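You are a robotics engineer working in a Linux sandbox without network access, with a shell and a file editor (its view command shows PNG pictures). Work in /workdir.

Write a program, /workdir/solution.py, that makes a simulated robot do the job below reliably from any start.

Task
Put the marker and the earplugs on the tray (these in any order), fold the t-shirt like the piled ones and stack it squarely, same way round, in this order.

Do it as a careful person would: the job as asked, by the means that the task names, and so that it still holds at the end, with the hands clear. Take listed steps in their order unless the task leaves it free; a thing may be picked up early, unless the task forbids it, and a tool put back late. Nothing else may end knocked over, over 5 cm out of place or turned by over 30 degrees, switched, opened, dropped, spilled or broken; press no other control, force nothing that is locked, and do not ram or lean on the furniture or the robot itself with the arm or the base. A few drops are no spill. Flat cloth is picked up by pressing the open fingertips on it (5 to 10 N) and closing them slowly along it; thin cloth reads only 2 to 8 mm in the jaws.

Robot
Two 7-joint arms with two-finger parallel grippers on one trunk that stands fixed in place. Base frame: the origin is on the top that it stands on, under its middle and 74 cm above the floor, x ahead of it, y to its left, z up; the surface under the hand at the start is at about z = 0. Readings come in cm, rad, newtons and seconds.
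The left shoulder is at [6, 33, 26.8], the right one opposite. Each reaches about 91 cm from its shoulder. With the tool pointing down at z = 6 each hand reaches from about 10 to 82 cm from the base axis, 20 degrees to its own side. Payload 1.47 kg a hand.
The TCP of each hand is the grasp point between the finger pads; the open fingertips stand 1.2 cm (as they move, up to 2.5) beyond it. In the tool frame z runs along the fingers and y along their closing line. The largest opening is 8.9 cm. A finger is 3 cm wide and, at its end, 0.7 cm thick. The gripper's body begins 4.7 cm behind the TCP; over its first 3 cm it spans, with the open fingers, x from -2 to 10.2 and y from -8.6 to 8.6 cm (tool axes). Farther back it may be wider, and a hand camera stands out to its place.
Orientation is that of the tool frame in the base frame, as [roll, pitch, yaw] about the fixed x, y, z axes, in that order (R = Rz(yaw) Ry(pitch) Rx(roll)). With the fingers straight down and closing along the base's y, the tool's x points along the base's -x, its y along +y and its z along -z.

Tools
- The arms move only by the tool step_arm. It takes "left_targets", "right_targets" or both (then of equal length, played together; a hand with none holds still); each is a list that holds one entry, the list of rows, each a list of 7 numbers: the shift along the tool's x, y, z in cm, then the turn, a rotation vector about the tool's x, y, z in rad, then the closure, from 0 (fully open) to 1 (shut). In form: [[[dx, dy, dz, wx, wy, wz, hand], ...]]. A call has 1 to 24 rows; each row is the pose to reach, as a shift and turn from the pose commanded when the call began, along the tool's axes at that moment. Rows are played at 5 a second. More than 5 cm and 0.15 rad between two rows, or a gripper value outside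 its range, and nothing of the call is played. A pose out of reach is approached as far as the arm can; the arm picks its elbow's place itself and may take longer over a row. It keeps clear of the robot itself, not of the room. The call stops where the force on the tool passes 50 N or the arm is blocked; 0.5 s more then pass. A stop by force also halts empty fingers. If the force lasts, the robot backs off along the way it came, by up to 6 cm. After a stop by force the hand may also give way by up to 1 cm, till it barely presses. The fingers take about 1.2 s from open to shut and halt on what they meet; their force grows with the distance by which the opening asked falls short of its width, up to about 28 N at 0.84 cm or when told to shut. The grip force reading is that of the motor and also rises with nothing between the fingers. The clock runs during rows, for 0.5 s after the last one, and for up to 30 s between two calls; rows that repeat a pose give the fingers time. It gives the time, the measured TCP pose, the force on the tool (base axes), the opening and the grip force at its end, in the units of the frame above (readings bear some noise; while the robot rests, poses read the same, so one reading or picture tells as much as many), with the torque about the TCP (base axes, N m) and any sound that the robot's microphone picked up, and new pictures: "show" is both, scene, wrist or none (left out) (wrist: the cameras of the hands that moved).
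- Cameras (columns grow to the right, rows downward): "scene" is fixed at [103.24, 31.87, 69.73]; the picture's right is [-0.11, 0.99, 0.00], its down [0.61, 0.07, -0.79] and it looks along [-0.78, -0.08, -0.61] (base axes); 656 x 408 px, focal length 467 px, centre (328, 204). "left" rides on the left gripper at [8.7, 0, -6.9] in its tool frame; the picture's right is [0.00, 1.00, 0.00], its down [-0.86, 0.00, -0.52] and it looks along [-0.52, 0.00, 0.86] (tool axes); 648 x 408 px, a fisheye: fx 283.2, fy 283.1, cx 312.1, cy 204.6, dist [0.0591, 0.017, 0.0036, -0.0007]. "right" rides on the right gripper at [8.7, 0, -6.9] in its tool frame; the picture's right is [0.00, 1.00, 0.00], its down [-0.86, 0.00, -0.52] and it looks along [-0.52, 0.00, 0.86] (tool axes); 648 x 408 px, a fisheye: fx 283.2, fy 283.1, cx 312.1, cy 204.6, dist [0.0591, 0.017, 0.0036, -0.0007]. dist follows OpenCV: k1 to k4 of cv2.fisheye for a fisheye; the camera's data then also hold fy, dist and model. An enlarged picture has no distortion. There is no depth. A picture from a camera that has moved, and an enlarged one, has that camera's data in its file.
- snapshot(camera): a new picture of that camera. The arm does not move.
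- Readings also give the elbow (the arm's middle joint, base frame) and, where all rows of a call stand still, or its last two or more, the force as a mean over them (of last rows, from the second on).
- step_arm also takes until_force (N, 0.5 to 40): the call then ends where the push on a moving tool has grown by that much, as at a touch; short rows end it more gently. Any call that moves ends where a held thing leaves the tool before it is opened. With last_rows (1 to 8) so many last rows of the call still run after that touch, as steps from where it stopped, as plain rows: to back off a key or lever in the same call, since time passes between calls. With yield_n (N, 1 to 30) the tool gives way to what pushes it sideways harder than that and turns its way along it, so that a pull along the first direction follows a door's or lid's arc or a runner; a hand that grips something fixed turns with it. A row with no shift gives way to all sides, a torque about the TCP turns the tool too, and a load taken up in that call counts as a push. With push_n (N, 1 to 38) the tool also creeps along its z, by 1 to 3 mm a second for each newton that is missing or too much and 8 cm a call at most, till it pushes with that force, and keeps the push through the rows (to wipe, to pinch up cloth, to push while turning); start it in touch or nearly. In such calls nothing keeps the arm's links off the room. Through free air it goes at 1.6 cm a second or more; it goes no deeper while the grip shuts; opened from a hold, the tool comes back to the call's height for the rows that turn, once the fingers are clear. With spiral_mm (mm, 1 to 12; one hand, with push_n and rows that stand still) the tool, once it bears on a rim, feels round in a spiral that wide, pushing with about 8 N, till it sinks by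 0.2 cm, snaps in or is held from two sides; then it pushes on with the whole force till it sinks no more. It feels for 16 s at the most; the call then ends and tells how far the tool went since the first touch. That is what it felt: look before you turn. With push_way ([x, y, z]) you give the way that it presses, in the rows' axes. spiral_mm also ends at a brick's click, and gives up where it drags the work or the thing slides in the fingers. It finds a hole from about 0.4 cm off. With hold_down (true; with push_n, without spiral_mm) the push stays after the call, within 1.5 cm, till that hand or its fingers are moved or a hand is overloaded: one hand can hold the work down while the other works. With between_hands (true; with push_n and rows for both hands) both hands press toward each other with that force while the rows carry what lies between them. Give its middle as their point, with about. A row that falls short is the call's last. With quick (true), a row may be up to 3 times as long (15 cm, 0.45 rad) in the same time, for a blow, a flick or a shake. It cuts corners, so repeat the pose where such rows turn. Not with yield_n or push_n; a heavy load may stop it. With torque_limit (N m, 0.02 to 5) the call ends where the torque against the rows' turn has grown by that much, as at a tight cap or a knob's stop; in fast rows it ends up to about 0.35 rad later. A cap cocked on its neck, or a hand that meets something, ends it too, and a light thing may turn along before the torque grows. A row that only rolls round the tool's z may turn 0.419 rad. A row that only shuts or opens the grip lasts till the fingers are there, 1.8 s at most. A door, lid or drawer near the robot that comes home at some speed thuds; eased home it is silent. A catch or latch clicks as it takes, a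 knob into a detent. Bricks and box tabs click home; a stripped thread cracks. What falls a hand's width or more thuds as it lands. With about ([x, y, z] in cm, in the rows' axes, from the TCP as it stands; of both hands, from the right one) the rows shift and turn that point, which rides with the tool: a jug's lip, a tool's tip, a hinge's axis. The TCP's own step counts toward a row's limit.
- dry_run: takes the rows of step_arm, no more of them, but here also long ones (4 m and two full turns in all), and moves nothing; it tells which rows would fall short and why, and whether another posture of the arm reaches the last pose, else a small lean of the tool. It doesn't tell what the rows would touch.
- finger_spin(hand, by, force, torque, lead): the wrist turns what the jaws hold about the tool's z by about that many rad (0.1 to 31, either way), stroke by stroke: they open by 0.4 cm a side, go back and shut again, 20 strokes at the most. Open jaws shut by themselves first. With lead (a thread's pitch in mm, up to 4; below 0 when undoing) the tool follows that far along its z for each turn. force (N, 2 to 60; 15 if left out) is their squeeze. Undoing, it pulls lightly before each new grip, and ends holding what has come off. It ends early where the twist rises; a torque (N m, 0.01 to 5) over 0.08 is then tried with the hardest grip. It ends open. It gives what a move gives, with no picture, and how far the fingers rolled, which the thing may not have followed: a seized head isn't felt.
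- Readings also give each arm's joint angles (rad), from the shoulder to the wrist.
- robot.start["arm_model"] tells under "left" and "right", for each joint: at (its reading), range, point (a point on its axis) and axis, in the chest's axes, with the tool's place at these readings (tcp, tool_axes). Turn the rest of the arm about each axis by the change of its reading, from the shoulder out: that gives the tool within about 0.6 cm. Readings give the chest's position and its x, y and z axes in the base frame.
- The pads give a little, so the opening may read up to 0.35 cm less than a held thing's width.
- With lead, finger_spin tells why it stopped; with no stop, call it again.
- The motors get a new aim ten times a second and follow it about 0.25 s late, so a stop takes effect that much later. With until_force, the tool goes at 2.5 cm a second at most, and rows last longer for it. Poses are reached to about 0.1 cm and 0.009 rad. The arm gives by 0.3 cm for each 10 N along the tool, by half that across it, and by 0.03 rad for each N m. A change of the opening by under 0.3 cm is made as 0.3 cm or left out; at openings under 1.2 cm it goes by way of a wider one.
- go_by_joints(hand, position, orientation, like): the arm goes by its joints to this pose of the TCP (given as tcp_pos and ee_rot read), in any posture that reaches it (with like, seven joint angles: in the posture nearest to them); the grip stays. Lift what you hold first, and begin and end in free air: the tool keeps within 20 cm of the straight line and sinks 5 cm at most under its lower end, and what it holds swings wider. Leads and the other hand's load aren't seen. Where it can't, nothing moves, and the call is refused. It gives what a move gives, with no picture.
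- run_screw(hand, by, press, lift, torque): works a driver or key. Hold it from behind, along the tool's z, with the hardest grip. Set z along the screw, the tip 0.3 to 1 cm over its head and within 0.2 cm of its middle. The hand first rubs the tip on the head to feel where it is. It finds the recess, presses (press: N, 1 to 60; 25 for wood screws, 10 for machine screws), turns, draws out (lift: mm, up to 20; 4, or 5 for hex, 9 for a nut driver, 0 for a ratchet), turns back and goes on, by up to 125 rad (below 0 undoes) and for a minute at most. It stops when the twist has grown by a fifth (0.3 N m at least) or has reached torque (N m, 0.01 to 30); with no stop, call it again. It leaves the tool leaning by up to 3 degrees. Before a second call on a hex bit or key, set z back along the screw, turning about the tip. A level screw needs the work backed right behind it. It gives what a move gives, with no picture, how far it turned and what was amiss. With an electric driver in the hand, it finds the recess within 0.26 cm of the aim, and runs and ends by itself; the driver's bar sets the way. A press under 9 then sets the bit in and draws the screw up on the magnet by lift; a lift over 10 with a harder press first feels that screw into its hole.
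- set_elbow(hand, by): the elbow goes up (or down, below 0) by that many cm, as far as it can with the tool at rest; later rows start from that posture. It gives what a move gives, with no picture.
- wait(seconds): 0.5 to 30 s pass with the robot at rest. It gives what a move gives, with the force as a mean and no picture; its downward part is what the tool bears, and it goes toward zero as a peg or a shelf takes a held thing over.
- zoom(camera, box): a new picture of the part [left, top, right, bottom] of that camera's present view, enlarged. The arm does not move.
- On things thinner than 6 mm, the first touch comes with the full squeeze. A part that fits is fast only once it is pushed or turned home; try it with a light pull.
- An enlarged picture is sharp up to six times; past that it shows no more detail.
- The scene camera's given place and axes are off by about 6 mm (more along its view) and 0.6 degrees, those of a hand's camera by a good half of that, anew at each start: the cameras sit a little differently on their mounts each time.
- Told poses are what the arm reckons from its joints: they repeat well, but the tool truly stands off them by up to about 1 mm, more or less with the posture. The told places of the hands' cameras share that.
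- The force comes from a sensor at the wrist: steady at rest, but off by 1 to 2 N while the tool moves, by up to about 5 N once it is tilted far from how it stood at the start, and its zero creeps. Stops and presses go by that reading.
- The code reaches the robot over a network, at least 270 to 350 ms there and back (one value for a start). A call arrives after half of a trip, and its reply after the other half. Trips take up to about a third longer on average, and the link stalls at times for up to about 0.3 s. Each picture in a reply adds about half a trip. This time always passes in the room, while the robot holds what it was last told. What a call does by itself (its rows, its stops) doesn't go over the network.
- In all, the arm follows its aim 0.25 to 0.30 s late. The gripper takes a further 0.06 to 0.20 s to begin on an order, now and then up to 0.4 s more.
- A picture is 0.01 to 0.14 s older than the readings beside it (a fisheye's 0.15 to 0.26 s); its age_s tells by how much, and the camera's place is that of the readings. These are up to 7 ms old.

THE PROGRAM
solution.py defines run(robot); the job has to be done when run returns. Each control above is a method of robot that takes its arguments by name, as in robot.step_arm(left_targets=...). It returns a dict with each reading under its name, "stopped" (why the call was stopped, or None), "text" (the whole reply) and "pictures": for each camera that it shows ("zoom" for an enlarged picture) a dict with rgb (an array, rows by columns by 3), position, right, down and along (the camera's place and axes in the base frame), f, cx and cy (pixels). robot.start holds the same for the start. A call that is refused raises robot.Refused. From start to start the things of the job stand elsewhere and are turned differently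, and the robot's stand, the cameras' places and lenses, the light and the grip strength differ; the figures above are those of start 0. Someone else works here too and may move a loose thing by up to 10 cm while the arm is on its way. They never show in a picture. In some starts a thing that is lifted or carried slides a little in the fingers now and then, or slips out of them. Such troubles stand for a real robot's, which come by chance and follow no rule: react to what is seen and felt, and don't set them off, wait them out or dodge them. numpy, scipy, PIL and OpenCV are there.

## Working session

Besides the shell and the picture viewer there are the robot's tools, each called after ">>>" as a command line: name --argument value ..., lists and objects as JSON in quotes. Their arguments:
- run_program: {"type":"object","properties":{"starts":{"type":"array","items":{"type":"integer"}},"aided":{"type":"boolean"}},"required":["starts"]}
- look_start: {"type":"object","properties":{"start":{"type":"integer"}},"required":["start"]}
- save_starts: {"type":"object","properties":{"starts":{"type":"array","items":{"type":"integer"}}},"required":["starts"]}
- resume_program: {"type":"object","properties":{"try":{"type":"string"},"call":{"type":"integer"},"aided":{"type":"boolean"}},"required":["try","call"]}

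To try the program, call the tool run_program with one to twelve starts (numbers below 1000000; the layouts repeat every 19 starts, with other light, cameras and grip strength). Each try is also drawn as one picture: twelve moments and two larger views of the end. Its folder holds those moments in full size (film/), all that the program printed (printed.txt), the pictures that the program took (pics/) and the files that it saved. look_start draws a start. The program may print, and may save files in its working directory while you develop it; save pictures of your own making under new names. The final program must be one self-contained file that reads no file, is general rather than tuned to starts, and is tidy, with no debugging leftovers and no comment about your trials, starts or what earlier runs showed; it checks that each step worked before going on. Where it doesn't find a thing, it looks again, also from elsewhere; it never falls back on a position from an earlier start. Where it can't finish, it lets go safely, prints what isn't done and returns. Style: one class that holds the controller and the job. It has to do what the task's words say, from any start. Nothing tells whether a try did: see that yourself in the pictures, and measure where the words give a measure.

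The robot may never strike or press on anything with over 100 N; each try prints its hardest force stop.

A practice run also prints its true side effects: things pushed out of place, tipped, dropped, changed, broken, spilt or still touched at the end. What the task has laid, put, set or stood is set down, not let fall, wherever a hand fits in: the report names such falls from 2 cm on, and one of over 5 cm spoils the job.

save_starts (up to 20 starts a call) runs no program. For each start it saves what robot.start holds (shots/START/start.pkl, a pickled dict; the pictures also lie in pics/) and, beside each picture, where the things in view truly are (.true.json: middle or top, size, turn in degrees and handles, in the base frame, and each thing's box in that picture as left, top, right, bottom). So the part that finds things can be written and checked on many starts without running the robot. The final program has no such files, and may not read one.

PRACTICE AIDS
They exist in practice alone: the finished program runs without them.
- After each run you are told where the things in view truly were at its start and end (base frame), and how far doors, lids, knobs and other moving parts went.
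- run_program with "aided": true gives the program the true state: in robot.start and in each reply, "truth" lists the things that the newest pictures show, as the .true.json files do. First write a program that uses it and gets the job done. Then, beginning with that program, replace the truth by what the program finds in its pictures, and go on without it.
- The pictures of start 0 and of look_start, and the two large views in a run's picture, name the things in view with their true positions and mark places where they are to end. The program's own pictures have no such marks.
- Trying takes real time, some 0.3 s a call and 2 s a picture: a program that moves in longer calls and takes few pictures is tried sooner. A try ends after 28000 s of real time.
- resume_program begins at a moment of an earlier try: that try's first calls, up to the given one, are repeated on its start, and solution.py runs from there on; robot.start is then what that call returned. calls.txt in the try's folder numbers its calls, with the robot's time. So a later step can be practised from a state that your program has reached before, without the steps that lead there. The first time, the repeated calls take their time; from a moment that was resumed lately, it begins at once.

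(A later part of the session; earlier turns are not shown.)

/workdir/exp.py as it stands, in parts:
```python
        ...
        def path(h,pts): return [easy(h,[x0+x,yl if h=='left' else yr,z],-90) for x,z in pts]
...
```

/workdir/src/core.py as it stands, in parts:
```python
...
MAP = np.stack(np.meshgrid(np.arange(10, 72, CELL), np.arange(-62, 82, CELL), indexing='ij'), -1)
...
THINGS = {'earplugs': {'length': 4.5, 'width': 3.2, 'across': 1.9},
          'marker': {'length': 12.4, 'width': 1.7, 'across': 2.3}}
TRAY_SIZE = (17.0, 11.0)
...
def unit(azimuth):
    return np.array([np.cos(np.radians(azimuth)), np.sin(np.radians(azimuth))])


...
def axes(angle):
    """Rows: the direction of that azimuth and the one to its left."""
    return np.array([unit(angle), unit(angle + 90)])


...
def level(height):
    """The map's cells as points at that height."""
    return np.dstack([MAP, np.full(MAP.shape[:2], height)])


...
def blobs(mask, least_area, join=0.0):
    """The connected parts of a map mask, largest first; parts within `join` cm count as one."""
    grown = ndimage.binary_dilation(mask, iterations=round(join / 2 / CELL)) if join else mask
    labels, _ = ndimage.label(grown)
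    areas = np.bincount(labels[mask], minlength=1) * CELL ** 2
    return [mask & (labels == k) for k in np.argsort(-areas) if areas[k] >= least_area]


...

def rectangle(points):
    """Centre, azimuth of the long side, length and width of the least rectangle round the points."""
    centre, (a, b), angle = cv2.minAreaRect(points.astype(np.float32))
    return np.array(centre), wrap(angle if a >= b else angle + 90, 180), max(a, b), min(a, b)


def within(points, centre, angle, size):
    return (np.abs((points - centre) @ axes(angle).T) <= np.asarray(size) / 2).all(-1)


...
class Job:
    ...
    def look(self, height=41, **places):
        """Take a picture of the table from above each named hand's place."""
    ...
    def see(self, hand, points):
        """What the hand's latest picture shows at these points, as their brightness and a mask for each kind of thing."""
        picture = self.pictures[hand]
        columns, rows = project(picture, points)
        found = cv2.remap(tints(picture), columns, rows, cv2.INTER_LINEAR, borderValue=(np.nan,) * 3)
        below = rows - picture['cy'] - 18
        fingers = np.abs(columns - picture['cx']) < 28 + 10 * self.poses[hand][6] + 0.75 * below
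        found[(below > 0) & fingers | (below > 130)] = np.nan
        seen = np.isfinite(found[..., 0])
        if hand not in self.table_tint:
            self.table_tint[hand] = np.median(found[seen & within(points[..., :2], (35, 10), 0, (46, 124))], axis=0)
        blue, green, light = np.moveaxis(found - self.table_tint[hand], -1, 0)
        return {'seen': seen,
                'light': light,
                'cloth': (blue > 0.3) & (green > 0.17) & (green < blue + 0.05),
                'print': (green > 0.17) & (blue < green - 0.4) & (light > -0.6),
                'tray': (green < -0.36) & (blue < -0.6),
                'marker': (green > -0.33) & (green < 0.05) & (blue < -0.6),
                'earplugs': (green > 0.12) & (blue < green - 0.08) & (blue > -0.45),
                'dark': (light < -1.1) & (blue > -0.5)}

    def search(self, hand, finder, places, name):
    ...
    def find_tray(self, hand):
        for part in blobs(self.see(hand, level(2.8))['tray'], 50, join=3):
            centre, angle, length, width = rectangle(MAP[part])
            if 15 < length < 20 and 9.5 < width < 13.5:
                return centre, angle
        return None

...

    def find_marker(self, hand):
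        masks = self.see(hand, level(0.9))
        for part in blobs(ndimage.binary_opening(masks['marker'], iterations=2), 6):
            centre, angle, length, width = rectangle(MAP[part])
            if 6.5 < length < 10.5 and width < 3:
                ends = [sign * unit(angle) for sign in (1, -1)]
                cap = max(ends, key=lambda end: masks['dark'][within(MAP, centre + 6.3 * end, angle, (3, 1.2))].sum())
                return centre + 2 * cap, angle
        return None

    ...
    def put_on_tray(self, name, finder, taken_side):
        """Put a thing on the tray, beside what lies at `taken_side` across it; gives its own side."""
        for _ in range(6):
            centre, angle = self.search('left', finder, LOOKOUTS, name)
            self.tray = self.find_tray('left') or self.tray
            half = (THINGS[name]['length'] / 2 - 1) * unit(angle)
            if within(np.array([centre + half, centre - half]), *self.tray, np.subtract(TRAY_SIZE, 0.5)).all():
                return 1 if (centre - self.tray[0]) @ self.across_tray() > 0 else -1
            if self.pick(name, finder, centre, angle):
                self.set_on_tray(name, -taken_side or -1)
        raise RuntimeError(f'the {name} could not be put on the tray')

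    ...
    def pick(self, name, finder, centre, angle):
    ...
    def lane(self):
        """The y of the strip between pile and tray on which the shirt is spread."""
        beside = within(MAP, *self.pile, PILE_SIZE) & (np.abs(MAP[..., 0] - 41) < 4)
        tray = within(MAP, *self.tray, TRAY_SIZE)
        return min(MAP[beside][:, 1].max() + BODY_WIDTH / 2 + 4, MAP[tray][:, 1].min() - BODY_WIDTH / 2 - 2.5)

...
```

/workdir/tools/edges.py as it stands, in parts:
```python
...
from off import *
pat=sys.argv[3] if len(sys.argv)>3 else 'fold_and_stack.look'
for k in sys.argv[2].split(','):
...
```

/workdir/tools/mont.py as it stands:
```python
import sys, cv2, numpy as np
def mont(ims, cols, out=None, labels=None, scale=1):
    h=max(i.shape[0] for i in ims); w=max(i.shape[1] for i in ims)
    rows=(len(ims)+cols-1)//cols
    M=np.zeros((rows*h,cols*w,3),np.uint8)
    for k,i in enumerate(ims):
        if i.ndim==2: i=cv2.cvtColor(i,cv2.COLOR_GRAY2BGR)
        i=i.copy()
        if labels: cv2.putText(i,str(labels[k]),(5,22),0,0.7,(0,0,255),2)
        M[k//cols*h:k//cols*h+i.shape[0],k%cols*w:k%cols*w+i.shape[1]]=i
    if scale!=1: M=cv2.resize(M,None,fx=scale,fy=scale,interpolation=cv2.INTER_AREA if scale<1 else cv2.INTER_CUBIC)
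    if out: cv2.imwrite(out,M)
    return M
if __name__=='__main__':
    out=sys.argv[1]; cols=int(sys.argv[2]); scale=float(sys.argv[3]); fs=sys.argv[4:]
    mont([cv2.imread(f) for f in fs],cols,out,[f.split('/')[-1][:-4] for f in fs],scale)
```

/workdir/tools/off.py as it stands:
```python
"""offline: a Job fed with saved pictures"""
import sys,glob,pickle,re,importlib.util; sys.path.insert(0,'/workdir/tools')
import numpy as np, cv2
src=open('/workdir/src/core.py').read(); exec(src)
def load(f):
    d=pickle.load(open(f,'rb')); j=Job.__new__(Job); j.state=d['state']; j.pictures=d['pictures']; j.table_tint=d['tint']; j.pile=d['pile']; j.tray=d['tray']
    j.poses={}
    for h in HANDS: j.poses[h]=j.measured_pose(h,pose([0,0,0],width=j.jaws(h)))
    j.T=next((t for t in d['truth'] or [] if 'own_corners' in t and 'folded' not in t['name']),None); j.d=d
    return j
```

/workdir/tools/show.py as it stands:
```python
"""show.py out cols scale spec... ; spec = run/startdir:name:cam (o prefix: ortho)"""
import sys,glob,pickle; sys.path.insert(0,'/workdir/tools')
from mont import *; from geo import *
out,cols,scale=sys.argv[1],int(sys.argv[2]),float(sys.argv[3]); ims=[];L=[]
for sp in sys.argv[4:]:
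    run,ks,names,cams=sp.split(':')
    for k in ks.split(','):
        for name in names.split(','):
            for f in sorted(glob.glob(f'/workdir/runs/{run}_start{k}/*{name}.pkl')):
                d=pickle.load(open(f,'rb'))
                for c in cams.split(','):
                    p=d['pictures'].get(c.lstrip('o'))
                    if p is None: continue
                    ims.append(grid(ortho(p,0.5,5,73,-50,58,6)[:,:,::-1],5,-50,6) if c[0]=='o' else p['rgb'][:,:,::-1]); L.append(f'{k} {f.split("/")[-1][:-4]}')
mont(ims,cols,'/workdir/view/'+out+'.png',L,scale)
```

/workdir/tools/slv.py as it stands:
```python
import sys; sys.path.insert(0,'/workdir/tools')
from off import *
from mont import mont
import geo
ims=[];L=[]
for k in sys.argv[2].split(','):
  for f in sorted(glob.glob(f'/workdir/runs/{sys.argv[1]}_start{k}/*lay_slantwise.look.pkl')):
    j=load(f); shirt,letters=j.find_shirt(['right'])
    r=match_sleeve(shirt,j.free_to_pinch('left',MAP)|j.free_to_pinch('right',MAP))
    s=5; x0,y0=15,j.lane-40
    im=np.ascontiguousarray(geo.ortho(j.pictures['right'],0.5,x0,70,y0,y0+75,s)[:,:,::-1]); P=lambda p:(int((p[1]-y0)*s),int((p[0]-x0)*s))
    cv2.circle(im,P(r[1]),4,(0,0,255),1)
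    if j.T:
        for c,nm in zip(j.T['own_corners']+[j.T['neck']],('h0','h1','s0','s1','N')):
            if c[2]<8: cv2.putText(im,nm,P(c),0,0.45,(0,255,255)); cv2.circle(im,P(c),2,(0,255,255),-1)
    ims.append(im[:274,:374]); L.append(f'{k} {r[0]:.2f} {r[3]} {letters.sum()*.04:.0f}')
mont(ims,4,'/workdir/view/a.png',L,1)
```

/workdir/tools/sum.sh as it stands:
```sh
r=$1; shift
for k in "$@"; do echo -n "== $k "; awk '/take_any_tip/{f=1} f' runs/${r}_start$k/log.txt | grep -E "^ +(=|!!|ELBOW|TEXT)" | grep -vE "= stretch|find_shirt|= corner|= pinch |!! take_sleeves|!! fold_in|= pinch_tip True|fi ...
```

>>> run_program --starts '[19,22,25,26,27,29,30,32,33,35,36,37]' --aided true

```text
start 19: the program ran to its end; ended at 807 s after 279 calls; force stops 0; side effects: none; picture: runs/016_start19/film.png
truly, at the start (base frame, cm): marker middle [50.3, -1.1, 0.8], turned 120.0 degrees; tray middle [48.5, 55.9, 1.4], turned -141.0 degrees; earplugs middle [51.5, 22.9, 1.0], turned -93.0 degrees; blue t-shirt middle [28.9, 18.5, 4.1], its own corners (two of the hem, then the upper outer ends) [[19.4, 17.2, 0.9], [29.7, 20.7, 0.1], [20.3, 7.8, 0.8], [21.3, 24.9, 0.1]], the middle of its top edge [39.5, 15.0, 0.4], 12% lying open; washing basket middle [16.8, 56.8, 4.5], turned 167.0 degrees
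truly, at the end (base frame, cm): marker middle [47.6, 57.5, 1.2], turned -141.0 degrees; tray middle [48.7, 55.7, 1.4], turned -141.0 degrees; earplugs middle [50.1, 54.0, 1.4], turned -141.0 degrees; blue t-shirt middle [42.5, 31.9, 2.9], its own corners (two of the hem, then the upper outer ends) [[39.7, 34.6, 1.1], [50.3, 28.8, 0.2], [55.0, 13.9, 1.4], [30.9, 31.7, 3.4]], the middle of its top edge [46.4, 35.4, 8.2], 21% lying open; folded work shirt middle [40.1, -26.9, 2.9], turned 97.0 degrees; folded work shirt middle [38.7, -28.2, 0.9], turned 95.0 degrees; washing basket middle [16.7, 56.8, 4.5], turned 166.0 degrees
The attempt at the t-shirt ends, as forced.
The attempt at the t-shirt ends, as the hands do not hold the sleeve tips.
The attempt at the t-shirt ends, as the sleeves could not be taken.
Stopped, as no attempt at the t-shirt worked. Not done: fold and stack the t-shirt.

start 22: the program ran to its end; ended at 806 s after 269 calls; force stops 0; side effects: none; picture: runs/016_start22/film.png
truly, at the start (base frame, cm): marker middle [48.2, -4.8, 0.8], turned -2.0 degrees; tray middle [51.0, 50.3, 1.4], turned -126.0 degrees; earplugs middle [48.7, 25.5, 1.0], turned -4.0 degrees; blue t-shirt middle [30.1, 10.5, 4.1], its own corners (two of the hem, then the upper outer ends) [[39.6, 11.8, 0.9], [29.3, 8.3, 0.1], [38.7, 21.2, 0.8], [37.7, 4.1, 0.1]], the middle of its top edge [19.5, 14.0, 0.4], 12% lying open; washing basket middle [20.1, 57.1, 4.5], turned -174.0 degrees
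truly, at the end (base frame, cm): marker middle [48.6, 51.8, 1.2], turned 54.0 degrees; tray middle [50.8, 50.5, 1.4], turned -126.0 degrees; earplugs middle [52.4, 48.9, 1.4], turned 54.0 degrees; blue t-shirt middle [40.8, 22.6, 2.6], its own corners (two of the hem, then the upper outer ends) [[39.8, 35.5, 0.2], [31.7, 3.6, 1.5], [59.8, 32.7, 0.1], [29.3, 22.3, 6.3]], the middle of its top edge [36.6, 26.1, 5.8], 26% lying open; washing basket middle [20.1, 57.1, 4.5], turned -174.0 degrees
The attempt at the t-shirt ends, as forced.
The attempt at the t-shirt ends, as the sleeves could not be taken.
The attempt at the t-shirt ends, as the sleeves could not be taken.
Stopped, as no attempt at the t-shirt worked. Not done: fold and stack the t-shirt.

start 25: the program ran to its end; ended at 398 s after 149 calls; force stops 0; side effects: none; picture: runs/016_start25/film.png
truly, at the start (base frame, cm): marker middle [54.1, 1.5, 0.8], turned -35.0 degrees; tray middle [46.7, 66.3, 1.4], turned 146.0 degrees; earplugs middle [51.5, 33.7, 1.0], turned -142.0 degrees; blue t-shirt middle [30.1, 20.5, 4.1], its own corners (two of the hem, then the upper outer ends) [[39.6, 21.8, 0.9], [29.3, 18.3, 0.1], [38.7, 31.2, 0.8], [37.7, 14.0, 0.1]], the middle of its top edge [19.5, 24.0, 0.4], 12% lying open; washing basket middle [11.6, 67.7, 4.5], turned -177.0 degrees; folded work shirt middle [37.2, -23.9, 2.9], turned 106.0 degrees; folded work shirt middle [36.1, -24.8, 0.9], turned 103.0 degrees
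truly, at the end (base frame, cm): marker middle [47.8, 67.1, 1.2], turned -35.0 degrees; tray middle [46.2, 65.6, 1.4], turned 145.0 degrees; earplugs middle [44.9, 63.4, 1.4], turned 145.0 degrees; blue t-shirt middle [33.7, 37.2, 3.9], its own corners (two of the hem, then the upper outer ends) [[33.2, 44.3, 0.1], [31.6, 43.4, 2.7], [36.1, 33.1, 0.7], [22.9, 37.4, 0.1]], the middle of its top edge [35.6, 47.1, 0.2], 14% lying open; washing basket middle [11.6, 67.7, 4.5], turned -177.0 degrees
The attempt at the t-shirt ends, as forced.
The attempt at the t-shirt ends, as the shirt was lost or held back on the way.
The attempt at the t-shirt ends, as the t-shirt was not found.
Stopped, as no attempt at the t-shirt worked. Not done: fold and stack the t-shirt.

start 26: the program ran to its end; ended at 238 s after 90 calls; force stops 0; side effects: none; picture: runs/016_start26/film.png
truly, at the start (base frame, cm): marker middle [50.3, 0.9, 0.8], turned 176.0 degrees; tray middle [51.4, 63.2, 1.4], turned 102.0 degrees; earplugs middle [57.6, 21.5, 1.0], turned 142.0 degrees; blue t-shirt middle [30.1, 15.5, 4.1], its own corners (two of the hem, then the upper outer ends) [[39.6, 16.8, 0.9], [29.3, 13.3, 0.1], [38.7, 26.2, 0.8], [37.7, 9.0, 0.1]], the middle of its top edge [19.5, 19.0, 0.4], 12% lying open; washing basket middle [21.0, 58.7, 4.5], turned 163.0 degrees
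truly, at the end (base frame, cm): marker middle [53.4, 63.7, 1.2], turned -77.0 degrees; tray middle [51.0, 63.1, 1.4], turned 102.0 degrees; earplugs middle [48.8, 62.5, 1.4], turned -77.0 degrees; blue t-shirt middle [44.6, -28.7, 5.1], its own corners (two of the hem, then the upper outer ends) [[29.4, -33.6, 4.3], [31.1, -28.5, 4.9], [37.8, -33.7, 5.3], [43.8, -25.1, 4.2]], the middle of its top edge [26.7, -29.4, 4.1], 28% lying open; folded work shirt middle [42.1, -27.8, 2.9], turned 92.0 degrees

start 27: the program ran to its end; ended at 253 s after 97 calls; force stops 0; side effects: none; picture: runs/016_start27/film.png
truly, at the start (base frame, cm): marker middle [46.9, 2.0, 0.8], turned 143.0 degrees; tray middle [42.6, 56.2, 1.4], turned -2.0 degrees; earplugs middle [52.9, 24.1, 1.0], turned 34.0 degrees; blue t-shirt middle [28.9, 18.5, 4.1], its own corners (two of the hem, then the upper outer ends) [[19.4, 17.2, 0.9], [29.7, 20.7, 0.1], [20.3, 7.8, 0.8], [21.3, 24.9, 0.1]], the middle of its top edge [39.5, 15.0, 0.4], 12% lying open; washing basket middle [13.6, 58.7, 4.5], turned 167.0 degrees; folded work shirt middle [36.9, -29.5, 2.9], turned 99.0 degrees
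truly, at the end (base frame, cm): marker middle [43.1, 57.8, 1.2], turned 177.0 degrees; tray middle [42.7, 56.0, 1.4], turned -2.0 degrees; earplugs middle [42.5, 53.3, 1.4], turned -2.0 degrees; blue t-shirt middle [39.5, -30.1, 5.1], its own corners (two of the hem, then the upper outer ends) [[26.3, -34.3, 4.5], [25.1, -27.1, 4.3], [33.7, -36.3, 5.6], [35.7, -25.9, 4.0]], the middle of its top edge [21.2, -32.6, 4.1], 29% lying open

start 29: the program ran to its end; ended at 237 s after 92 calls; force stops 0; side effects: none; picture: runs/016_start29/film.png
truly, at the start (base frame, cm): marker middle [49.5, 2.2, 0.8], turned -140.0 degrees; tray middle [48.0, 51.0, 1.4], turned -55.0 degrees; earplugs middle [48.8, 31.3, 1.0], turned 72.0 degrees; blue t-shirt middle [30.1, 15.5, 4.1], its own corners (two of the hem, then the upper outer ends) [[39.6, 16.8, 0.9], [29.3, 13.3, 0.1], [38.7, 26.2, 0.8], [37.7, 9.0, 0.1]], the middle of its top edge [19.5, 19.0, 0.4], 12% lying open; washing basket middle [18.0, 59.8, 4.5], turned -178.0 degrees; folded work shirt middle [41.5, -28.8, 2.9], turned 90.0 degrees
truly, at the end (base frame, cm): marker middle [49.7, 52.0, 1.2], turned 125.0 degrees; tray middle [47.9, 50.9, 1.4], turned -55.0 degrees; earplugs middle [46.0, 49.7, 1.4], turned -55.0 degrees; blue t-shirt middle [44.7, -29.2, 5.1], its own corners (two of the hem, then the upper outer ends) [[31.8, -30.3, 4.1], [30.6, -26.9, 4.2], [38.3, -36.2, 5.2], [43.2, -24.8, 4.2]], the middle of its top edge [25.9, -30.1, 4.1], 28% lying open; folded work shirt middle [41.5, -28.8, 2.9], turned 90.0 degrees

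start 30: the program ran to its end; ended at 255 s after 97 calls; force stops 0; side effects: none; picture: runs/016_start30/film.png
truly, at the start (base frame, cm): marker middle [47.6, -0.8, 0.8], turned 36.0 degrees; tray middle [43.2, 54.8, 1.4], turned -34.0 degrees; earplugs middle [57.1, 21.8, 1.0], turned 97.0 degrees; blue t-shirt middle [28.9, 18.5, 4.1], its own corners (two of the hem, then the upper outer ends) [[19.4, 17.2, 0.9], [29.7, 20.7, 0.1], [20.3, 7.8, 0.8], [21.3, 24.9, 0.1]], the middle of its top edge [39.5, 15.0, 0.4], 12% lying open; washing basket middle [14.9, 58.1, 4.5], turned 176.0 degrees
truly, at the end (base frame, cm): marker middle [44.1, 55.9, 1.2], turned -33.0 degrees; tray middle [43.0, 54.6, 1.4], turned -34.0 degrees; earplugs middle [42.5, 52.7, 1.4], turned 147.0 degrees; blue t-shirt middle [40.3, -26.6, 5.3], its own corners (two of the hem, then the upper outer ends) [[26.6, -28.3, 4.1], [25.3, -24.3, 4.9], [37.6, -30.9, 6.4], [37.1, -22.2, 4.0]], the middle of its top edge [22.6, -29.3, 4.1], 27% lying open

start 32: the program ran to its end; ended at 230 s after 90 calls; force stops 0; side effects: none; picture: runs/016_start32/film.png
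truly, at the start (base frame, cm): marker middle [48.2, -3.1, 0.8], turned -31.0 degrees; tray middle [48.7, 59.2, 1.4], turned -38.0 degrees; earplugs middle [58.5, 24.6, 1.0], turned -44.0 degrees; blue t-shirt middle [30.1, 15.5, 4.1], its own corners (two of the hem, then the upper outer ends) [[39.6, 16.8, 0.9], [29.3, 13.3, 0.1], [38.7, 26.2, 0.8], [37.7, 9.0, 0.1]], the middle of its top edge [19.5, 19.0, 0.4], 12% lying open; washing basket middle [19.1, 56.3, 4.5], turned -174.0 degrees
truly, at the end (base frame, cm): marker middle [49.5, 60.4, 1.2], turned -39.0 degrees; tray middle [48.2, 58.5, 1.4], turned -39.0 degrees; earplugs middle [46.5, 56.6, 1.4], turned -39.0 degrees; blue t-shirt middle [39.7, -31.5, 5.2], its own corners (two of the hem, then the upper outer ends) [[27.0, -37.5, 4.2], [26.1, -30.5, 4.8], [35.2, -38.6, 5.8], [34.3, -28.4, 4.0]], the middle of its top edge [22.0, -35.9, 4.1], 29% lying open

start 33: the program ran to its end; ended at 234 s after 92 calls; force stops 0; side effects: none; picture: runs/016_start33/film.png
truly, at the start (base frame, cm): marker middle [56.2, 3.0, 0.8], turned -147.0 degrees; tray middle [44.0, 58.0, 1.4], turned -139.0 degrees; earplugs middle [51.5, 30.7, 1.0], turned 81.0 degrees; blue t-shirt middle [28.9, 18.5, 4.1], its own corners (two of the hem, then the upper outer ends) [[19.4, 17.2, 0.9], [29.7, 20.7, 0.1], [20.3, 7.8, 0.8], [21.3, 24.9, 0.1]], the middle of its top edge [39.5, 15.0, 0.4], 12% lying open; folded work shirt middle [37.3, -28.0, 2.9], turned 79.0 degrees; washing basket middle [12.1, 60.3, 4.5], turned 175.0 degrees; folded work shirt middle [35.7, -28.2, 0.9], turned 76.0 degrees
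truly, at the end (base frame, cm): marker middle [40.4, 57.0, 2.5], turned -139.0 degrees; tray middle [44.2, 57.8, 1.4], turned -139.0 degrees; earplugs middle [45.8, 56.0, 1.4], turned 41.0 degrees; blue t-shirt middle [39.0, -28.1, 5.2], its own corners (two of the hem, then the upper outer ends) [[24.8, -26.6, 4.1], [27.1, -21.2, 4.5], [33.0, -29.5, 4.9], [35.7, -21.6, 4.0]], the middle of its top edge [21.1, -24.1, 4.1], 28% lying open; folded work shirt middle [37.3, -27.9, 2.9], turned 79.0 degrees

start 35: the program ran to its end; ended at 659 s after 236 calls; force stops 0; side effects: none; picture: runs/016_start35/film.png
truly, at the start (base frame, cm): marker middle [52.7, 1.6, 0.8], turned 101.0 degrees; tray middle [44.2, 49.4, 1.4], turned -76.0 degrees; earplugs middle [55.4, 23.3, 1.0], turned 138.0 degrees; blue t-shirt middle [30.1, 15.5, 4.1], its own corners (two of the hem, then the upper outer ends) [[39.6, 16.8, 0.9], [29.3, 13.3, 0.1], [38.7, 26.2, 0.8], [37.7, 9.1, 0.1]], the middle of its top edge [19.5, 19.0, 0.4], 12% lying open; washing basket middle [14.2, 58.8, 4.5], turned -173.0 degrees; folded work shirt middle [36.1, -29.3, 2.9], turned 96.0 degrees; folded work shirt middle [34.6, -30.4, 0.9], turned 93.0 degrees
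truly, at the end (base frame, cm): marker middle [46.2, 50.5, 1.2], turned -76.0 degrees; tray middle [43.9, 49.3, 1.4], turned -76.0 degrees; earplugs middle [41.8, 49.0, 1.4], turned -76.0 degrees; blue t-shirt middle [38.4, 16.7, 0.7], its own corners (two of the hem, then the upper outer ends) [[66.9, 1.6, -12.1], [62.8, 45.6, 1.0], [30.5, 26.9, 1.9], [29.1, -14.5, 3.9]], the middle of its top edge [30.2, 19.1, 0.8], 59% lying open
The attempt at the t-shirt ends, as the sleeves could not be taken.
The attempt at the t-shirt ends, as the sleeves could not be taken.
The attempt at the t-shirt ends, as the shirt does not lie straight.
Stopped, as no attempt at the t-shirt worked. Not done: fold and stack the t-shirt.

start 36: the program ran to its end; ended at 234 s after 90 calls; force stops 0; side effects: none; picture: runs/016_start36/film.png
truly, at the start (base frame, cm): marker middle [52.8, 5.0, 0.8], turned 51.0 degrees; tray middle [43.7, 52.7, 1.4], turned -72.0 degrees; earplugs middle [56.8, 24.1, 1.0], turned 129.0 degrees; blue t-shirt middle [28.9, 18.5, 4.1], its own corners (two of the hem, then the upper outer ends) [[19.4, 17.2, 0.9], [29.7, 20.7, 0.1], [20.3, 7.8, 0.8], [21.3, 24.9, 0.1]], the middle of its top edge [39.5, 15.0, 0.4], 12% lying open; washing basket middle [14.2, 58.7, 4.5], turned 159.0 degrees
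truly, at the end (base frame, cm): marker middle [45.9, 53.6, 1.2], turned 107.0 degrees; tray middle [43.7, 52.7, 1.4], turned -72.0 degrees; earplugs middle [41.5, 52.2, 1.4], turned -73.0 degrees; blue t-shirt middle [42.2, -28.2, 5.1], its own corners (two of the hem, then the upper outer ends) [[28.6, -34.4, 4.1], [28.5, -26.4, 4.6], [36.3, -35.2, 5.9], [39.7, -24.3, 4.0]], the middle of its top edge [24.6, -30.9, 4.1], 29% lying open

start 37: the program ran to its end; ended at 766 s after 282 calls; force stops 0; side effects: none; picture: runs/016_start37/film.png
truly, at the start (base frame, cm): marker middle [48.0, 0.4, 0.8], turned -6.0 degrees; tray middle [50.6, 57.1, 1.4], turned -75.0 degrees; earplugs middle [54.4, 20.0, 1.0], turned -114.0 degrees; blue t-shirt middle [30.1, 10.5, 4.1], its own corners (two of the hem, then the upper outer ends) [[39.6, 11.8, 0.9], [29.3, 8.3, 0.1], [38.7, 21.2, 0.8], [37.7, 4.0, 0.1]], the middle of its top edge [19.5, 14.0, 0.4], 12% lying open; washing basket middle [21.8, 55.9, 4.5], turned 174.0 degrees
truly, at the end (base frame, cm): marker middle [52.1, 57.7, 1.2], turned 105.0 degrees; tray middle [50.0, 56.9, 1.4], turned -75.0 degrees; earplugs middle [47.8, 56.2, 1.4], turned -74.0 degrees; blue t-shirt middle [41.3, 19.3, 2.6], its own corners (two of the hem, then the upper outer ends) [[34.7, 22.0, 6.2], [38.2, 19.6, 0.6], [36.9, 5.3, 0.4], [52.4, 25.8, 0.1]], the middle of its top edge [34.9, 8.9, 5.0], 19% lying open; washing basket middle [21.8, 55.9, 4.5], turned 174.0 degrees
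The attempt at the t-shirt ends, as forced.
The attempt at the t-shirt ends, as the sleeves could not be taken.
The attempt at the t-shirt ends, as the sleeves could not be taken.
Stopped, as no attempt at the t-shirt worked. Not done: fold and stack the t-shirt.
```

```bash
cd /workdir; sed -i "s/fold_and_stack.look/check_stack.look/" tools/final.py tools/edges.py; sed -i "s/\[-1:\]:/[:1]:/" tools/final.py tools/edges.py; python3 tools/edges.py 016 19,26,30,22,27,32,36,25,29,33,37 | cut -c1-260;  python3 tools/final.py 016 19,26,30,35,22,27,32,36,25,29,33,37; for k in 19 22 25 26 27 29 30 32 33 35 36 37; do grep -hE "variant|= stack" runs/016_start$k/log.txt | tr -d '\n'; echo; done
```

```text
19 far [-13.0, -13.3, -13.5, -13.6, -13.1, -13.4] near [14.2, 13.9, 14.0] fold [20.0, 19.9, 19.4] top [-16.1, -15.0, -14.1] print [2.  0.4] C [[-15.8, -11.4], [-14.2, 13.3], [19.1, -11.9], [18.9, 12.7]] top 7.8 mid [ 2.5 -0.1] neck [-15.9  -1.1] pile err [0.2 
26 far [-15.0, -14.8, -15.2, -15.2, -15.2, -14.9] near [12.8, 12.6, 12.5] fold [18.5, 18.3, 18.1] top [-15.5, -14.9, -14.5] print [ 2.1 -0.1] C [[-13.8, -14.1], [-14.5, 12.0], [17.9, -13.7], [18.4, 11.9]] top 8.3 mid [ 2.5 -1. ] neck [-15.4  -1.1] pile err [-0
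30 far [-13.0, -13.0, -13.1, -12.9, -13.4, -13.5] near [13.8, 14.2, 14.2] fold [19.9, 19.2, 18.5] top [-15.1, -14.6, -13.0] print [2.6 0.8] C [[-13.9, -12.5], [-14.0, 13.1], [19.6, -11.2], [18.7, 12.8]] top 7.7 mid [2.9 0.1] neck [-15.   -0.1] pile err [-0.2  
22 far [-3.8, -14.8, -15.1, -15.1, -14.7, -14.0] near [14.3, 14.1, 13.9] fold [18.4, 17.8, 18.3] top [-9.8, -12.6, -15.1] print [1.2 0.4] C [[-14.9, -13.7], [-14.3, 13.6], [18.3, -12.7], [18.5, 12.9]] top 7.5 mid [ 1.9 -0.6] neck [-16.2  -0.2] pile err [-0.5  
27 far [-13.5, -14.4, -14.8, -15.2, -15.0, -15.0] near [12.3, 13.3, 13.1] fold [18.9, 18.9, 19.3] top [-16.1, -13.5, -11.8] print [1.9 0.4] C [[-15.3, -12.6], [-14.2, 13.7], [17.7, -14.3], [19.1, 11.8]] top 7.9 mid [ 2.5 -1. ] neck [-16.   -0.6] pile err [-0.1
32 far [-13.4, -14.1, -14.4, -14.4, -13.9, -13.6] near [9.1, 13.8, 13.5] fold [17.8, 17.9, 18.6] top [-16.5, -14.3, -11.1] print [1.3 0.6] C [[-15.2, -13.0], [-14.2, 13.9], [17.8, -13.6], [18.1, 12.8]] top 7.4 mid [ 2.1 -0.9] neck [-16.1  -0.3] pile err [-0.7 
36 far [-14.4, -14.6, -14.8, -14.8, -14.7, -14.5] near [14.4, 13.9, 13.8] fold [20.0, 19.3, 19.0] top [-14.4, -14.7, -13.8] print [2.8 0.8] C [[-13.1, -14.5], [-14.6, 13.8], [19.0, -12.3], [18.5, 12.4]] top 8.3 mid [ 2.7 -0.5] neck [-15.2  -0.4] pile err [0.  
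25 far [-13.2, -13.6, -14.0, -14.3, -14.3, -14.2] near [13.4, 13.4, 13.3] fold [19.4, 19.2, 19.1] top [-15.3, -14.6, -12.4] print [3.  0.7] C [[-13.4, -12.9], [-14.1, 13.1], [18.0, -13.2], [18.9, 12.1]] top 8.6 mid [ 2.8 -0.6] neck [-15.2  -1.5] pile err [0.1 
29 far [-13.4, -13.8, -14.0, -14.0, -13.6, -14.0] near [13.2, 13.0, 13.2] fold [21.3, 20.3, 19.7] top [-14.9, -14.7, -14.3] print [2.7 0.4] C [[-14.5, -11.6], [-14.5, 13.0], [20.1, -11.5], [18.9, 12.7]] top 7.4 mid [ 3.2 -0.4] neck [-15.6  -1.3] pile err [ 0.3
33 far [-12.6, -13.0, -13.3, -13.4, -13.0, -13.2] near [14.4, 14.4, 13.7] fold [18.7, 18.3, 19.1] top [-11.9, -14.0, -15.0] print [1.6 0.8] C [[-15.8, -11.5], [-14.3, 13.9], [17.7, -11.6], [19.0, 12.0]] top 7.9 mid [1.7 0.2] neck [-16.6   0.7] pile err [-0.1  
37 far [-14.4, -14.6, -14.5, -14.3, -14.0, -13.7] near [13.1, 13.1, 13.0] fold [19.0, 18.5, 18.5] top [-13.1, -15.4, -15.0] print [ 1.6 -0.4] C [[-14.3, -14.0], [-14.3, 12.7], [18.4, -13.0], [18.9, 12.4]] top 7.1 mid [ 2.6 -0.4] neck [-15.4   0. ] pile err [-0
    = variant 19 E    = stack good
    = variant 22 F    = stack good
    = variant 25 G    = stack good
    = variant 26 E    = stack good
    = variant 27 F    = stack good
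    = variant 29 G    = stack bad
    = variant 30 E    = stack good
    = variant 32 F    = stack good
    = variant 33 G    = stack good
    = variant 35 E
    = variant 36 F    = stack good
    = variant 37 G    = stack good
```

View /workdir/view/a.png

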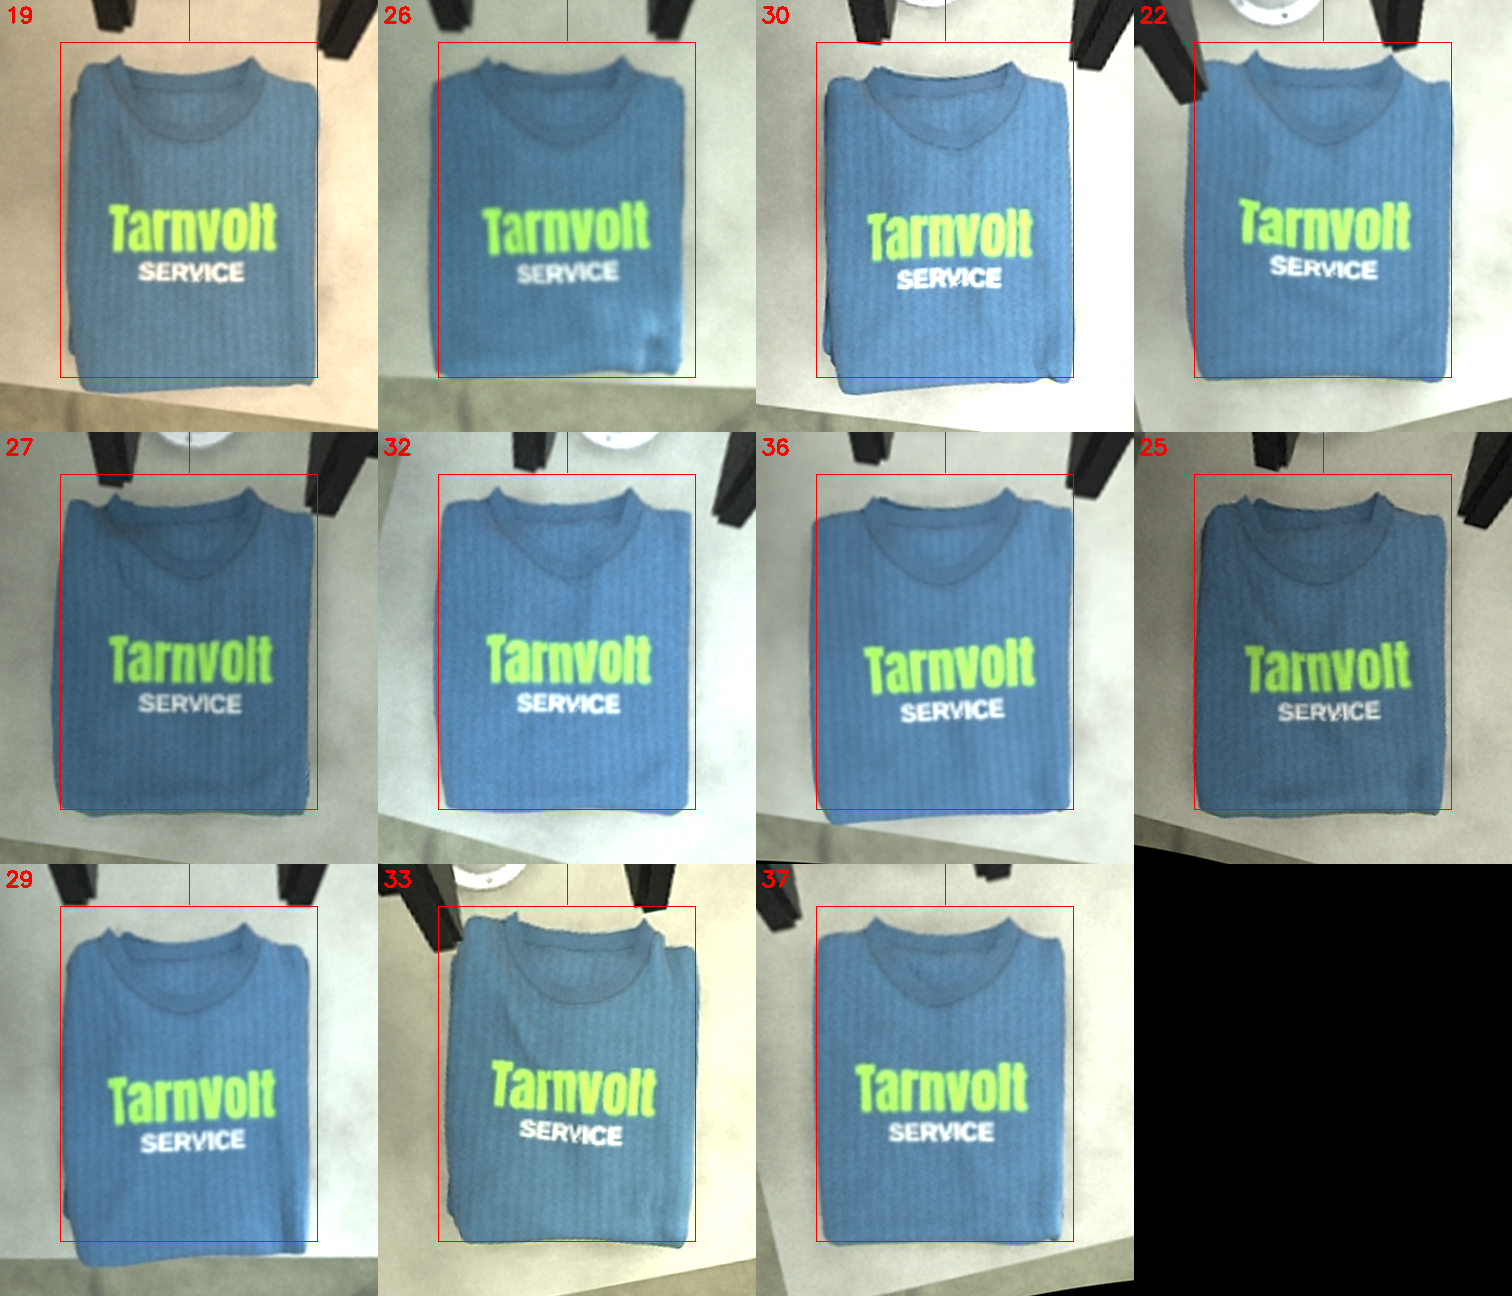

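```bash
cd /workdir && awk '/find_marker/{f=1} /take_any_tip/{f=0} f' runs/016_start33/log.txt | cut -c1-130 | grep -v HS | head -24; tail -8 runs/016_start33/log.txt | grep -v HS | cut -c1-130; python3 - <<'E'
import glob,pickle
for f in sorted(glob.glob('/workdir/runs/016_start33/*.pkl'))[:11]:
    print(f.split('/')[-1],[(t['name'],t['centre'],t.get('tilt')) for t in pickle.load(open(f,'rb'))['truth'] if t['name'] in('marker','tray','earplugs')])
E
python3 tools/show.py a 3 0.8 016:33:put_on_tray.set_on_tray,put_on_tray.pick,02?_put_on_tray.look:left
```

```text
    = find_marker ([59.87, 4.71], 32.47)
    = find_tray ([44.64, 57.37], 41.42)
#14 t=28.4/42 put_on_tray.pick  |L 59.7 4.7 15.9 w4.49 F -0.1 0.2 -0.2 |R 39.5 -27.2 41.0 w4.0 F -0.5 0.5 0.5 
    = find_marker ([59.52, 4.98], 32.74)
#15 t=29.9/43 put_on_tray.pick  |L 59.4 4.9 6.0 w4.49 F 0.2 0.0 0.5 |R 39.5 -27.3 41.0 w4.0 F -0.5 0.4 0.5 
#16 t=32.1/45 put_on_tray.pick  |L 59.3 4.9 2.8 w4.49 F -0.2 0.2 0.0 |R 39.5 -27.3 41.0 w4.0 F -0.4 0.5 0.6 
#17 t=33.8/47 put_on_tray.pick  |L 59.3 4.9 2.7 w1.68 F -0.2 0.1 0.0 |R 39.5 -27.3 41.0 w4.0 F -0.5 0.5 0.6 
    = pick True
#18 t=38.0/54 put_on_tray.set_on_tray  |L 43.1 59.1 7.3 w1.68 F 0.0 -0.1 -0.3 |R 39.5 -27.3 41.0 w4.0 F -0.3 0.4 0.5 
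    = confirm_tray True
#19 t=39.5/56 put_on_tray.set_on_tray  |L 43.1 59.5 5.2 w1.68 F 0.1 -0.3 4.8 |R 39.5 -27.3 41.0 w4.0 F -0.4 0.5 0.6 
#20 t=41.5/58 put_on_tray.set_on_tray  |L 43.1 59.5 3.4 w1.68 F 0.0 0.3 1.0 |R 39.5 -27.3 41.0 w4.0 F -0.3 0.6 0.6 stopped in row 
#21 t=42.9/60 set_on_tray.open_and_rise  |L 43.1 59.5 3.4 w2.92 F 0.2 0.4 -0.1 |R 39.5 -27.3 41.0 w4.0 F -0.4 0.7 0.6 
#22 t=44.6/61 set_on_tray.open_and_rise  |L 42.9 59.4 17.9 w2.92 F 0.1 0.3 0.3 |R 39.5 -27.3 41.0 w4.0 F -0.5 0.5 0.6 
#23 t=46.7/65 put_on_tray.look  |L 41.0 29.8 40.8 w2.92 F 0.1 0.1 0.0 |R 39.5 -27.3 41.0 w4.0 F -0.5 0.4 0.5 
    = find_marker ([40.13, 58.04], 32.28)
    = find_tray ([44.6, 57.26], 41.19)
    = put_on_tray 1
    = find_marker ([40.24, 58.13], 33.69)
    = find_tray ([44.62, 57.35], 41.19)
    = put_on_tray 1
    = find_earplugs ([46.12, 56.36], 41.19)
    = find_tray ([44.63, 57.3], 41.19)
    = put_on_tray -1
#92 t=233.8/2714 put_on_tray.look  |L 41.0 30.0 41.1 w4.0 F 0.0 -0.4 0.0 |R 39.4 -27.5 47.6 w3.96 F -0.2 0.8 0.6 
    = find_marker ([40.24, 58.13], 33.69)
    = find_tray ([44.62, 57.35], 41.19)
    = put_on_tray 1
001_survey.look.pkl [('marker', [56.2, 3.0, 0.8], 34), ('tray', [44.0, 58.0, 1.4], 0), ('earplugs', [51.5, 30.7, 1.0], 0)]
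002_put_on_tray.look.pkl [('marker', [56.2, 3.0, 0.8], 34), ('tray', [44.0, 58.0, 1.4], 0), ('earplugs', [51.5, 30.7, 1.0], 0)]
003_put_on_tray.pick.pkl [('marker', [56.2, 3.0, 0.8], 34), ('tray', [44.0, 58.0, 1.4], 0), ('earplugs', [51.5, 30.7, 1.0], 0)]
007_put_on_tray.set_on_tray.pkl [('marker', [56.2, 3.0, 0.8], 34), ('tray', [44.0, 58.0, 1.4], 0), ('earplugs', [45.6, 56.1, 5.6], 0)]
012_put_on_tray.look.pkl [('marker', [56.2, 3.0, 0.8], 34), ('tray', [44.2, 57.7, 1.4], 0), ('earplugs', [45.5, 56.4, 1.4], 0)]
013_put_on_tray.look.pkl [('marker', [56.2, 3.0, 0.8], 34), ('tray', [44.2, 57.7, 1.4], 0), ('earplugs', [45.5, 56.4, 1.4], 0)]
014_put_on_tray.pick.pkl [('marker', [56.2, 3.0, 0.8], 34), ('tray', [44.2, 57.7, 1.4], 0), ('earplugs', [45.5, 56.4, 1.4], 0)]
018_put_on_tray.set_on_tray.pkl [('marker', [40.4, 56.6, 5.3], 35), ('tray', [44.2, 57.7, 1.4], 0), ('earplugs', [45.5, 56.4, 1.4], 0)]
023_put_on_tray.look.pkl [('marker', [40.4, 57.0, 2.5], 36), ('tray', [44.2, 57.8, 1.4], 0), ('earplugs', [45.8, 56.0, 1.4], 0)]
024_take_any_tip.look.pkl [('marker', [40.4, 57.0, 2.5], 36), ('tray', [44.2, 57.8, 1.4], 0), ('earplugs', [45.8, 56.0, 1.4], 0)]
025_take_any_tip.look.pkl [('marker', [40.4, 57.0, 2.5], 36), ('tray', [44.2, 57.8, 1.4], 0), ('earplugs', [45.8, 56.0, 1.4], 0)]
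```

View /workdir/view/a.png

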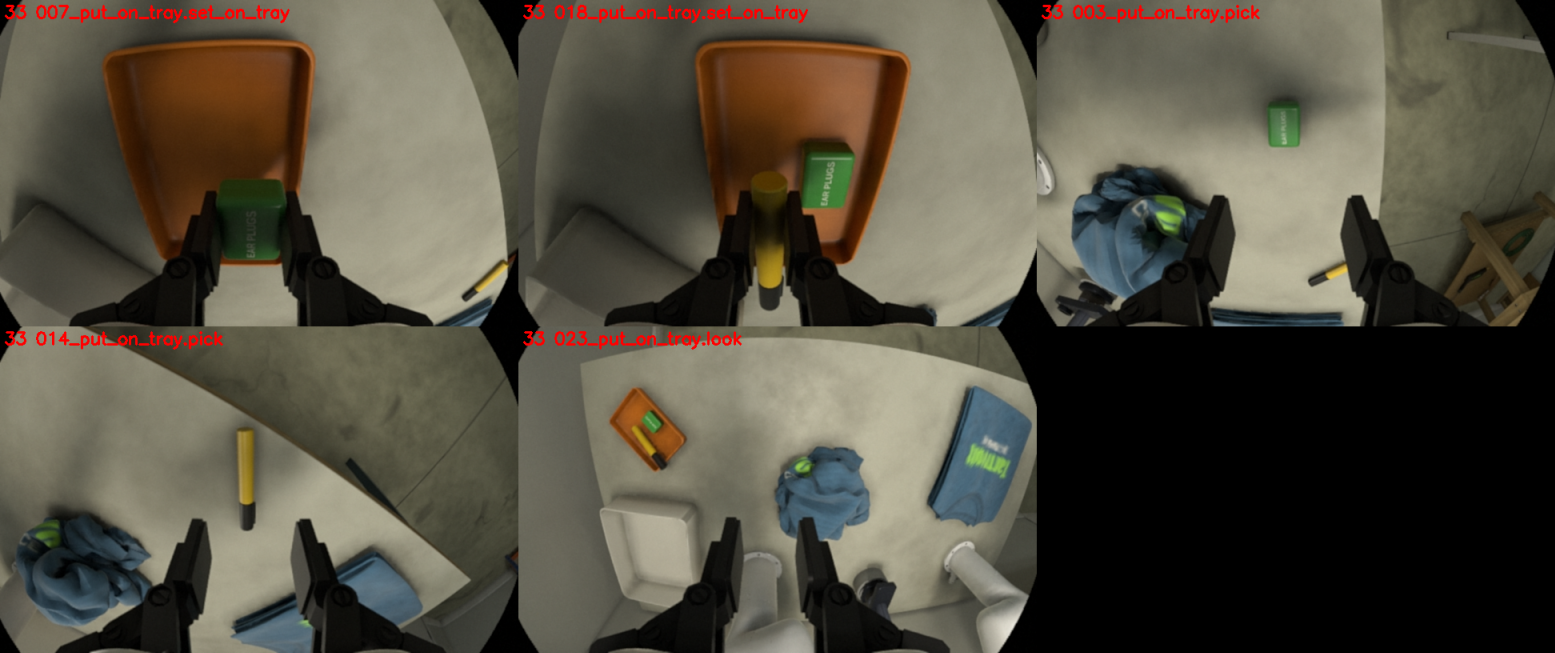

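```bash
cd /workdir && python3 - <<'E'
p='src/core.py'; s=open(p).read()
def rep(a,b,n=1):
    global s
    assert s.count(a)==n,(a,s.count(a)); s=s.replace(a,b)
rep('''                ends = [sign * unit(angle) for sign in (1, -1)]
                cap = max(ends, key=lambda end: masks['dark'][within(MAP, centre + 6.3 * end, angle, (3, 1.2))].sum())
                return centre + 2 * cap, angle
''','''                ends = [sign * unit(angle) for sign in (1, -1)]
                cap = max(ends, key=lambda end: darkness(masks, centre + (length / 2 + 1.8) * end, angle))
                return centre + 2 * cap, angle
''')
rep('''    def find_marker(self, hand):
''','''    def find_marker(self, hand):
        """The yellow barrel, with the dark cap at one of its ends."""
''')
rep(''',
                'dark': (light < -1.1) & (blue > -0.5)}''','}')
rep('''def rectangle(points):''','''def darkness(masks, point, angle):
    """How much darker a short stripe through the point is than what lies on either side of it."""
    stripes = [masks['light'][within(MAP, point + across * unit(angle + 90), angle, (2.4, 1)) & masks['seen']]
               for across in (0, -2, 2)]
    if not all(len(stripe) for stripe in stripes):
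        return 0.3
    return min(stripes[1].mean(), stripes[2].mean()) - stripes[0].mean()


def rectangle(points):''')
rep("half = (THINGS[name]['length'] / 2 - 1) * unit(angle)","half = THINGS[name]['length'] / 2 * unit(angle)")
rep("*self.tray, np.subtract(TRAY_SIZE, 0.5))","*self.tray, TRAY_SIZE)")
open(p,'w').write(s)
E
python3 - <<'E'
import sys; sys.path.insert(0,'/workdir/tools')
from off import *
n=0;A=[];M=[]
for d in sorted(glob.glob('/workdir/runs/01[146]_start*')):
    for f in sorted(glob.glob(d+'/*put_on_tray.look.pkl')+glob.glob(d+'/*put_on_tray.pick.pkl')):
        j=load(f); T=[t for t in j.d['truth'] if t['name']=='marker']
        if 'left' not in j.table_tint: continue
        r=j.find_marker('left')
        if r is None or not T: 
            if 'look' in f and T: print(f[14:],'miss')
            continue
        if 'pick' in f and np.linalg.norm(j.poses['left'][:2]-T[0]['centre'][:2])>6: continue
        m=j.see('left',level(.9)); c,a,l,w=rectangle(MAP[blobs(ndimage.binary_opening(m['marker'],iterations=2),6)[0]])
        ds=sorted(darkness(m,c+s*(l/2+1.8)*unit(a),a) for s in (1,-1)); A.append(ds)
        e=np.linalg.norm(r[0]-T[0]['centre'][:2])
        if e>1.7 or ds[1]-ds[0]<0.3: print(f[14:],round(e,1),np.round(ds,2))
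        if T[0]['centre'][1]>40:
            tr=j.find_tray('left') or j.tray; h=6.2*unit(r[1]); M.append(np.abs((np.array([r[0]+h,r[0]-h])-tr[0])@axes(tr[1]).T).max(0))
print(len(A),np.percentile(A,[0,5,50,95,100],axis=0).round(2)); print(np.sort(M,axis=0)[-8:].round(1))
E
bash tools/sum.sh 016 35 | cut -c1-1500; python3 tools/slv.py 016 35,19
```

```text
198 [[-0.21  0.3 ]
 [-0.16  0.53]
 [-0.01  1.07]
 [ 0.3   1.34]
 [ 0.3   1.43]]
[[7.4 3.1]
 [7.4 3.1]
 [7.4 3.1]
 [7.5 3.1]
 [7.7 3.2]
 [8.9 4.3]
 [8.9 4.3]
 [9.  4.5]]
== 35  = find_pile ([36.98, -29.12], 5.07); spread 74.36; match_sleeve (1.07, [55.69, -7.58], 128.99, 1); find_pile ([36.88, -29.11], 5.19); spread 75.45; match_sleeve (1.44, [56.25, -8.31], 128.43, 1); find_pile ([36.93, -29.15], 5.02); spread 74.67; match_sleeve (1.11, [55.86, -8.32], 132.15, 1); find_pile ([36.98, -29.16], 5.02); spread 73.38; match_sleeve (1.37, [53.73, -8.27], 129.64, 1); find_pile ([37.0, -29.16], 4.99); spread 77.34; match_sleeve (1.53, [27.69, -10.93], 42.18, -1); find_pile ([36.94, -29.19], 5.08); spread 77.16; match_sleeve (1.56, [27.3, -11.04], 36.23, -1); find_pile ([36.96, -29.14], 4.97); spread 77.06; match_sleeve (1.53, [26.66, -11.0], 36.64, -1); find_pile ([36.95, -29.14], 5.02); spread 76.52; match_sleeve (1.52, [27.72, -10.84], 41.42, -1); find_pile ([36.95, -29.14], 4.97); find_pile ([36.96, -29.13], 4.92); find_pile ([36.95, -29.18], 4.97); spread 60.49; match_sleeve (1.41, [26.45, -7.62], 32.84, -1); find_pile ([36.97, -29.15], 4.92); find_pile ([36.93, -29.14], 4.92); find_pile ([36.96, -29.16], 5.02); spread 69.92; match_sleeve (0.79, [49.46, 6.78], 144.21, 1); spread 60.12; !! find_fold_line the shirt does not lie straight; !! fold_and_stack no attempt at the t-shirt worked;
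```

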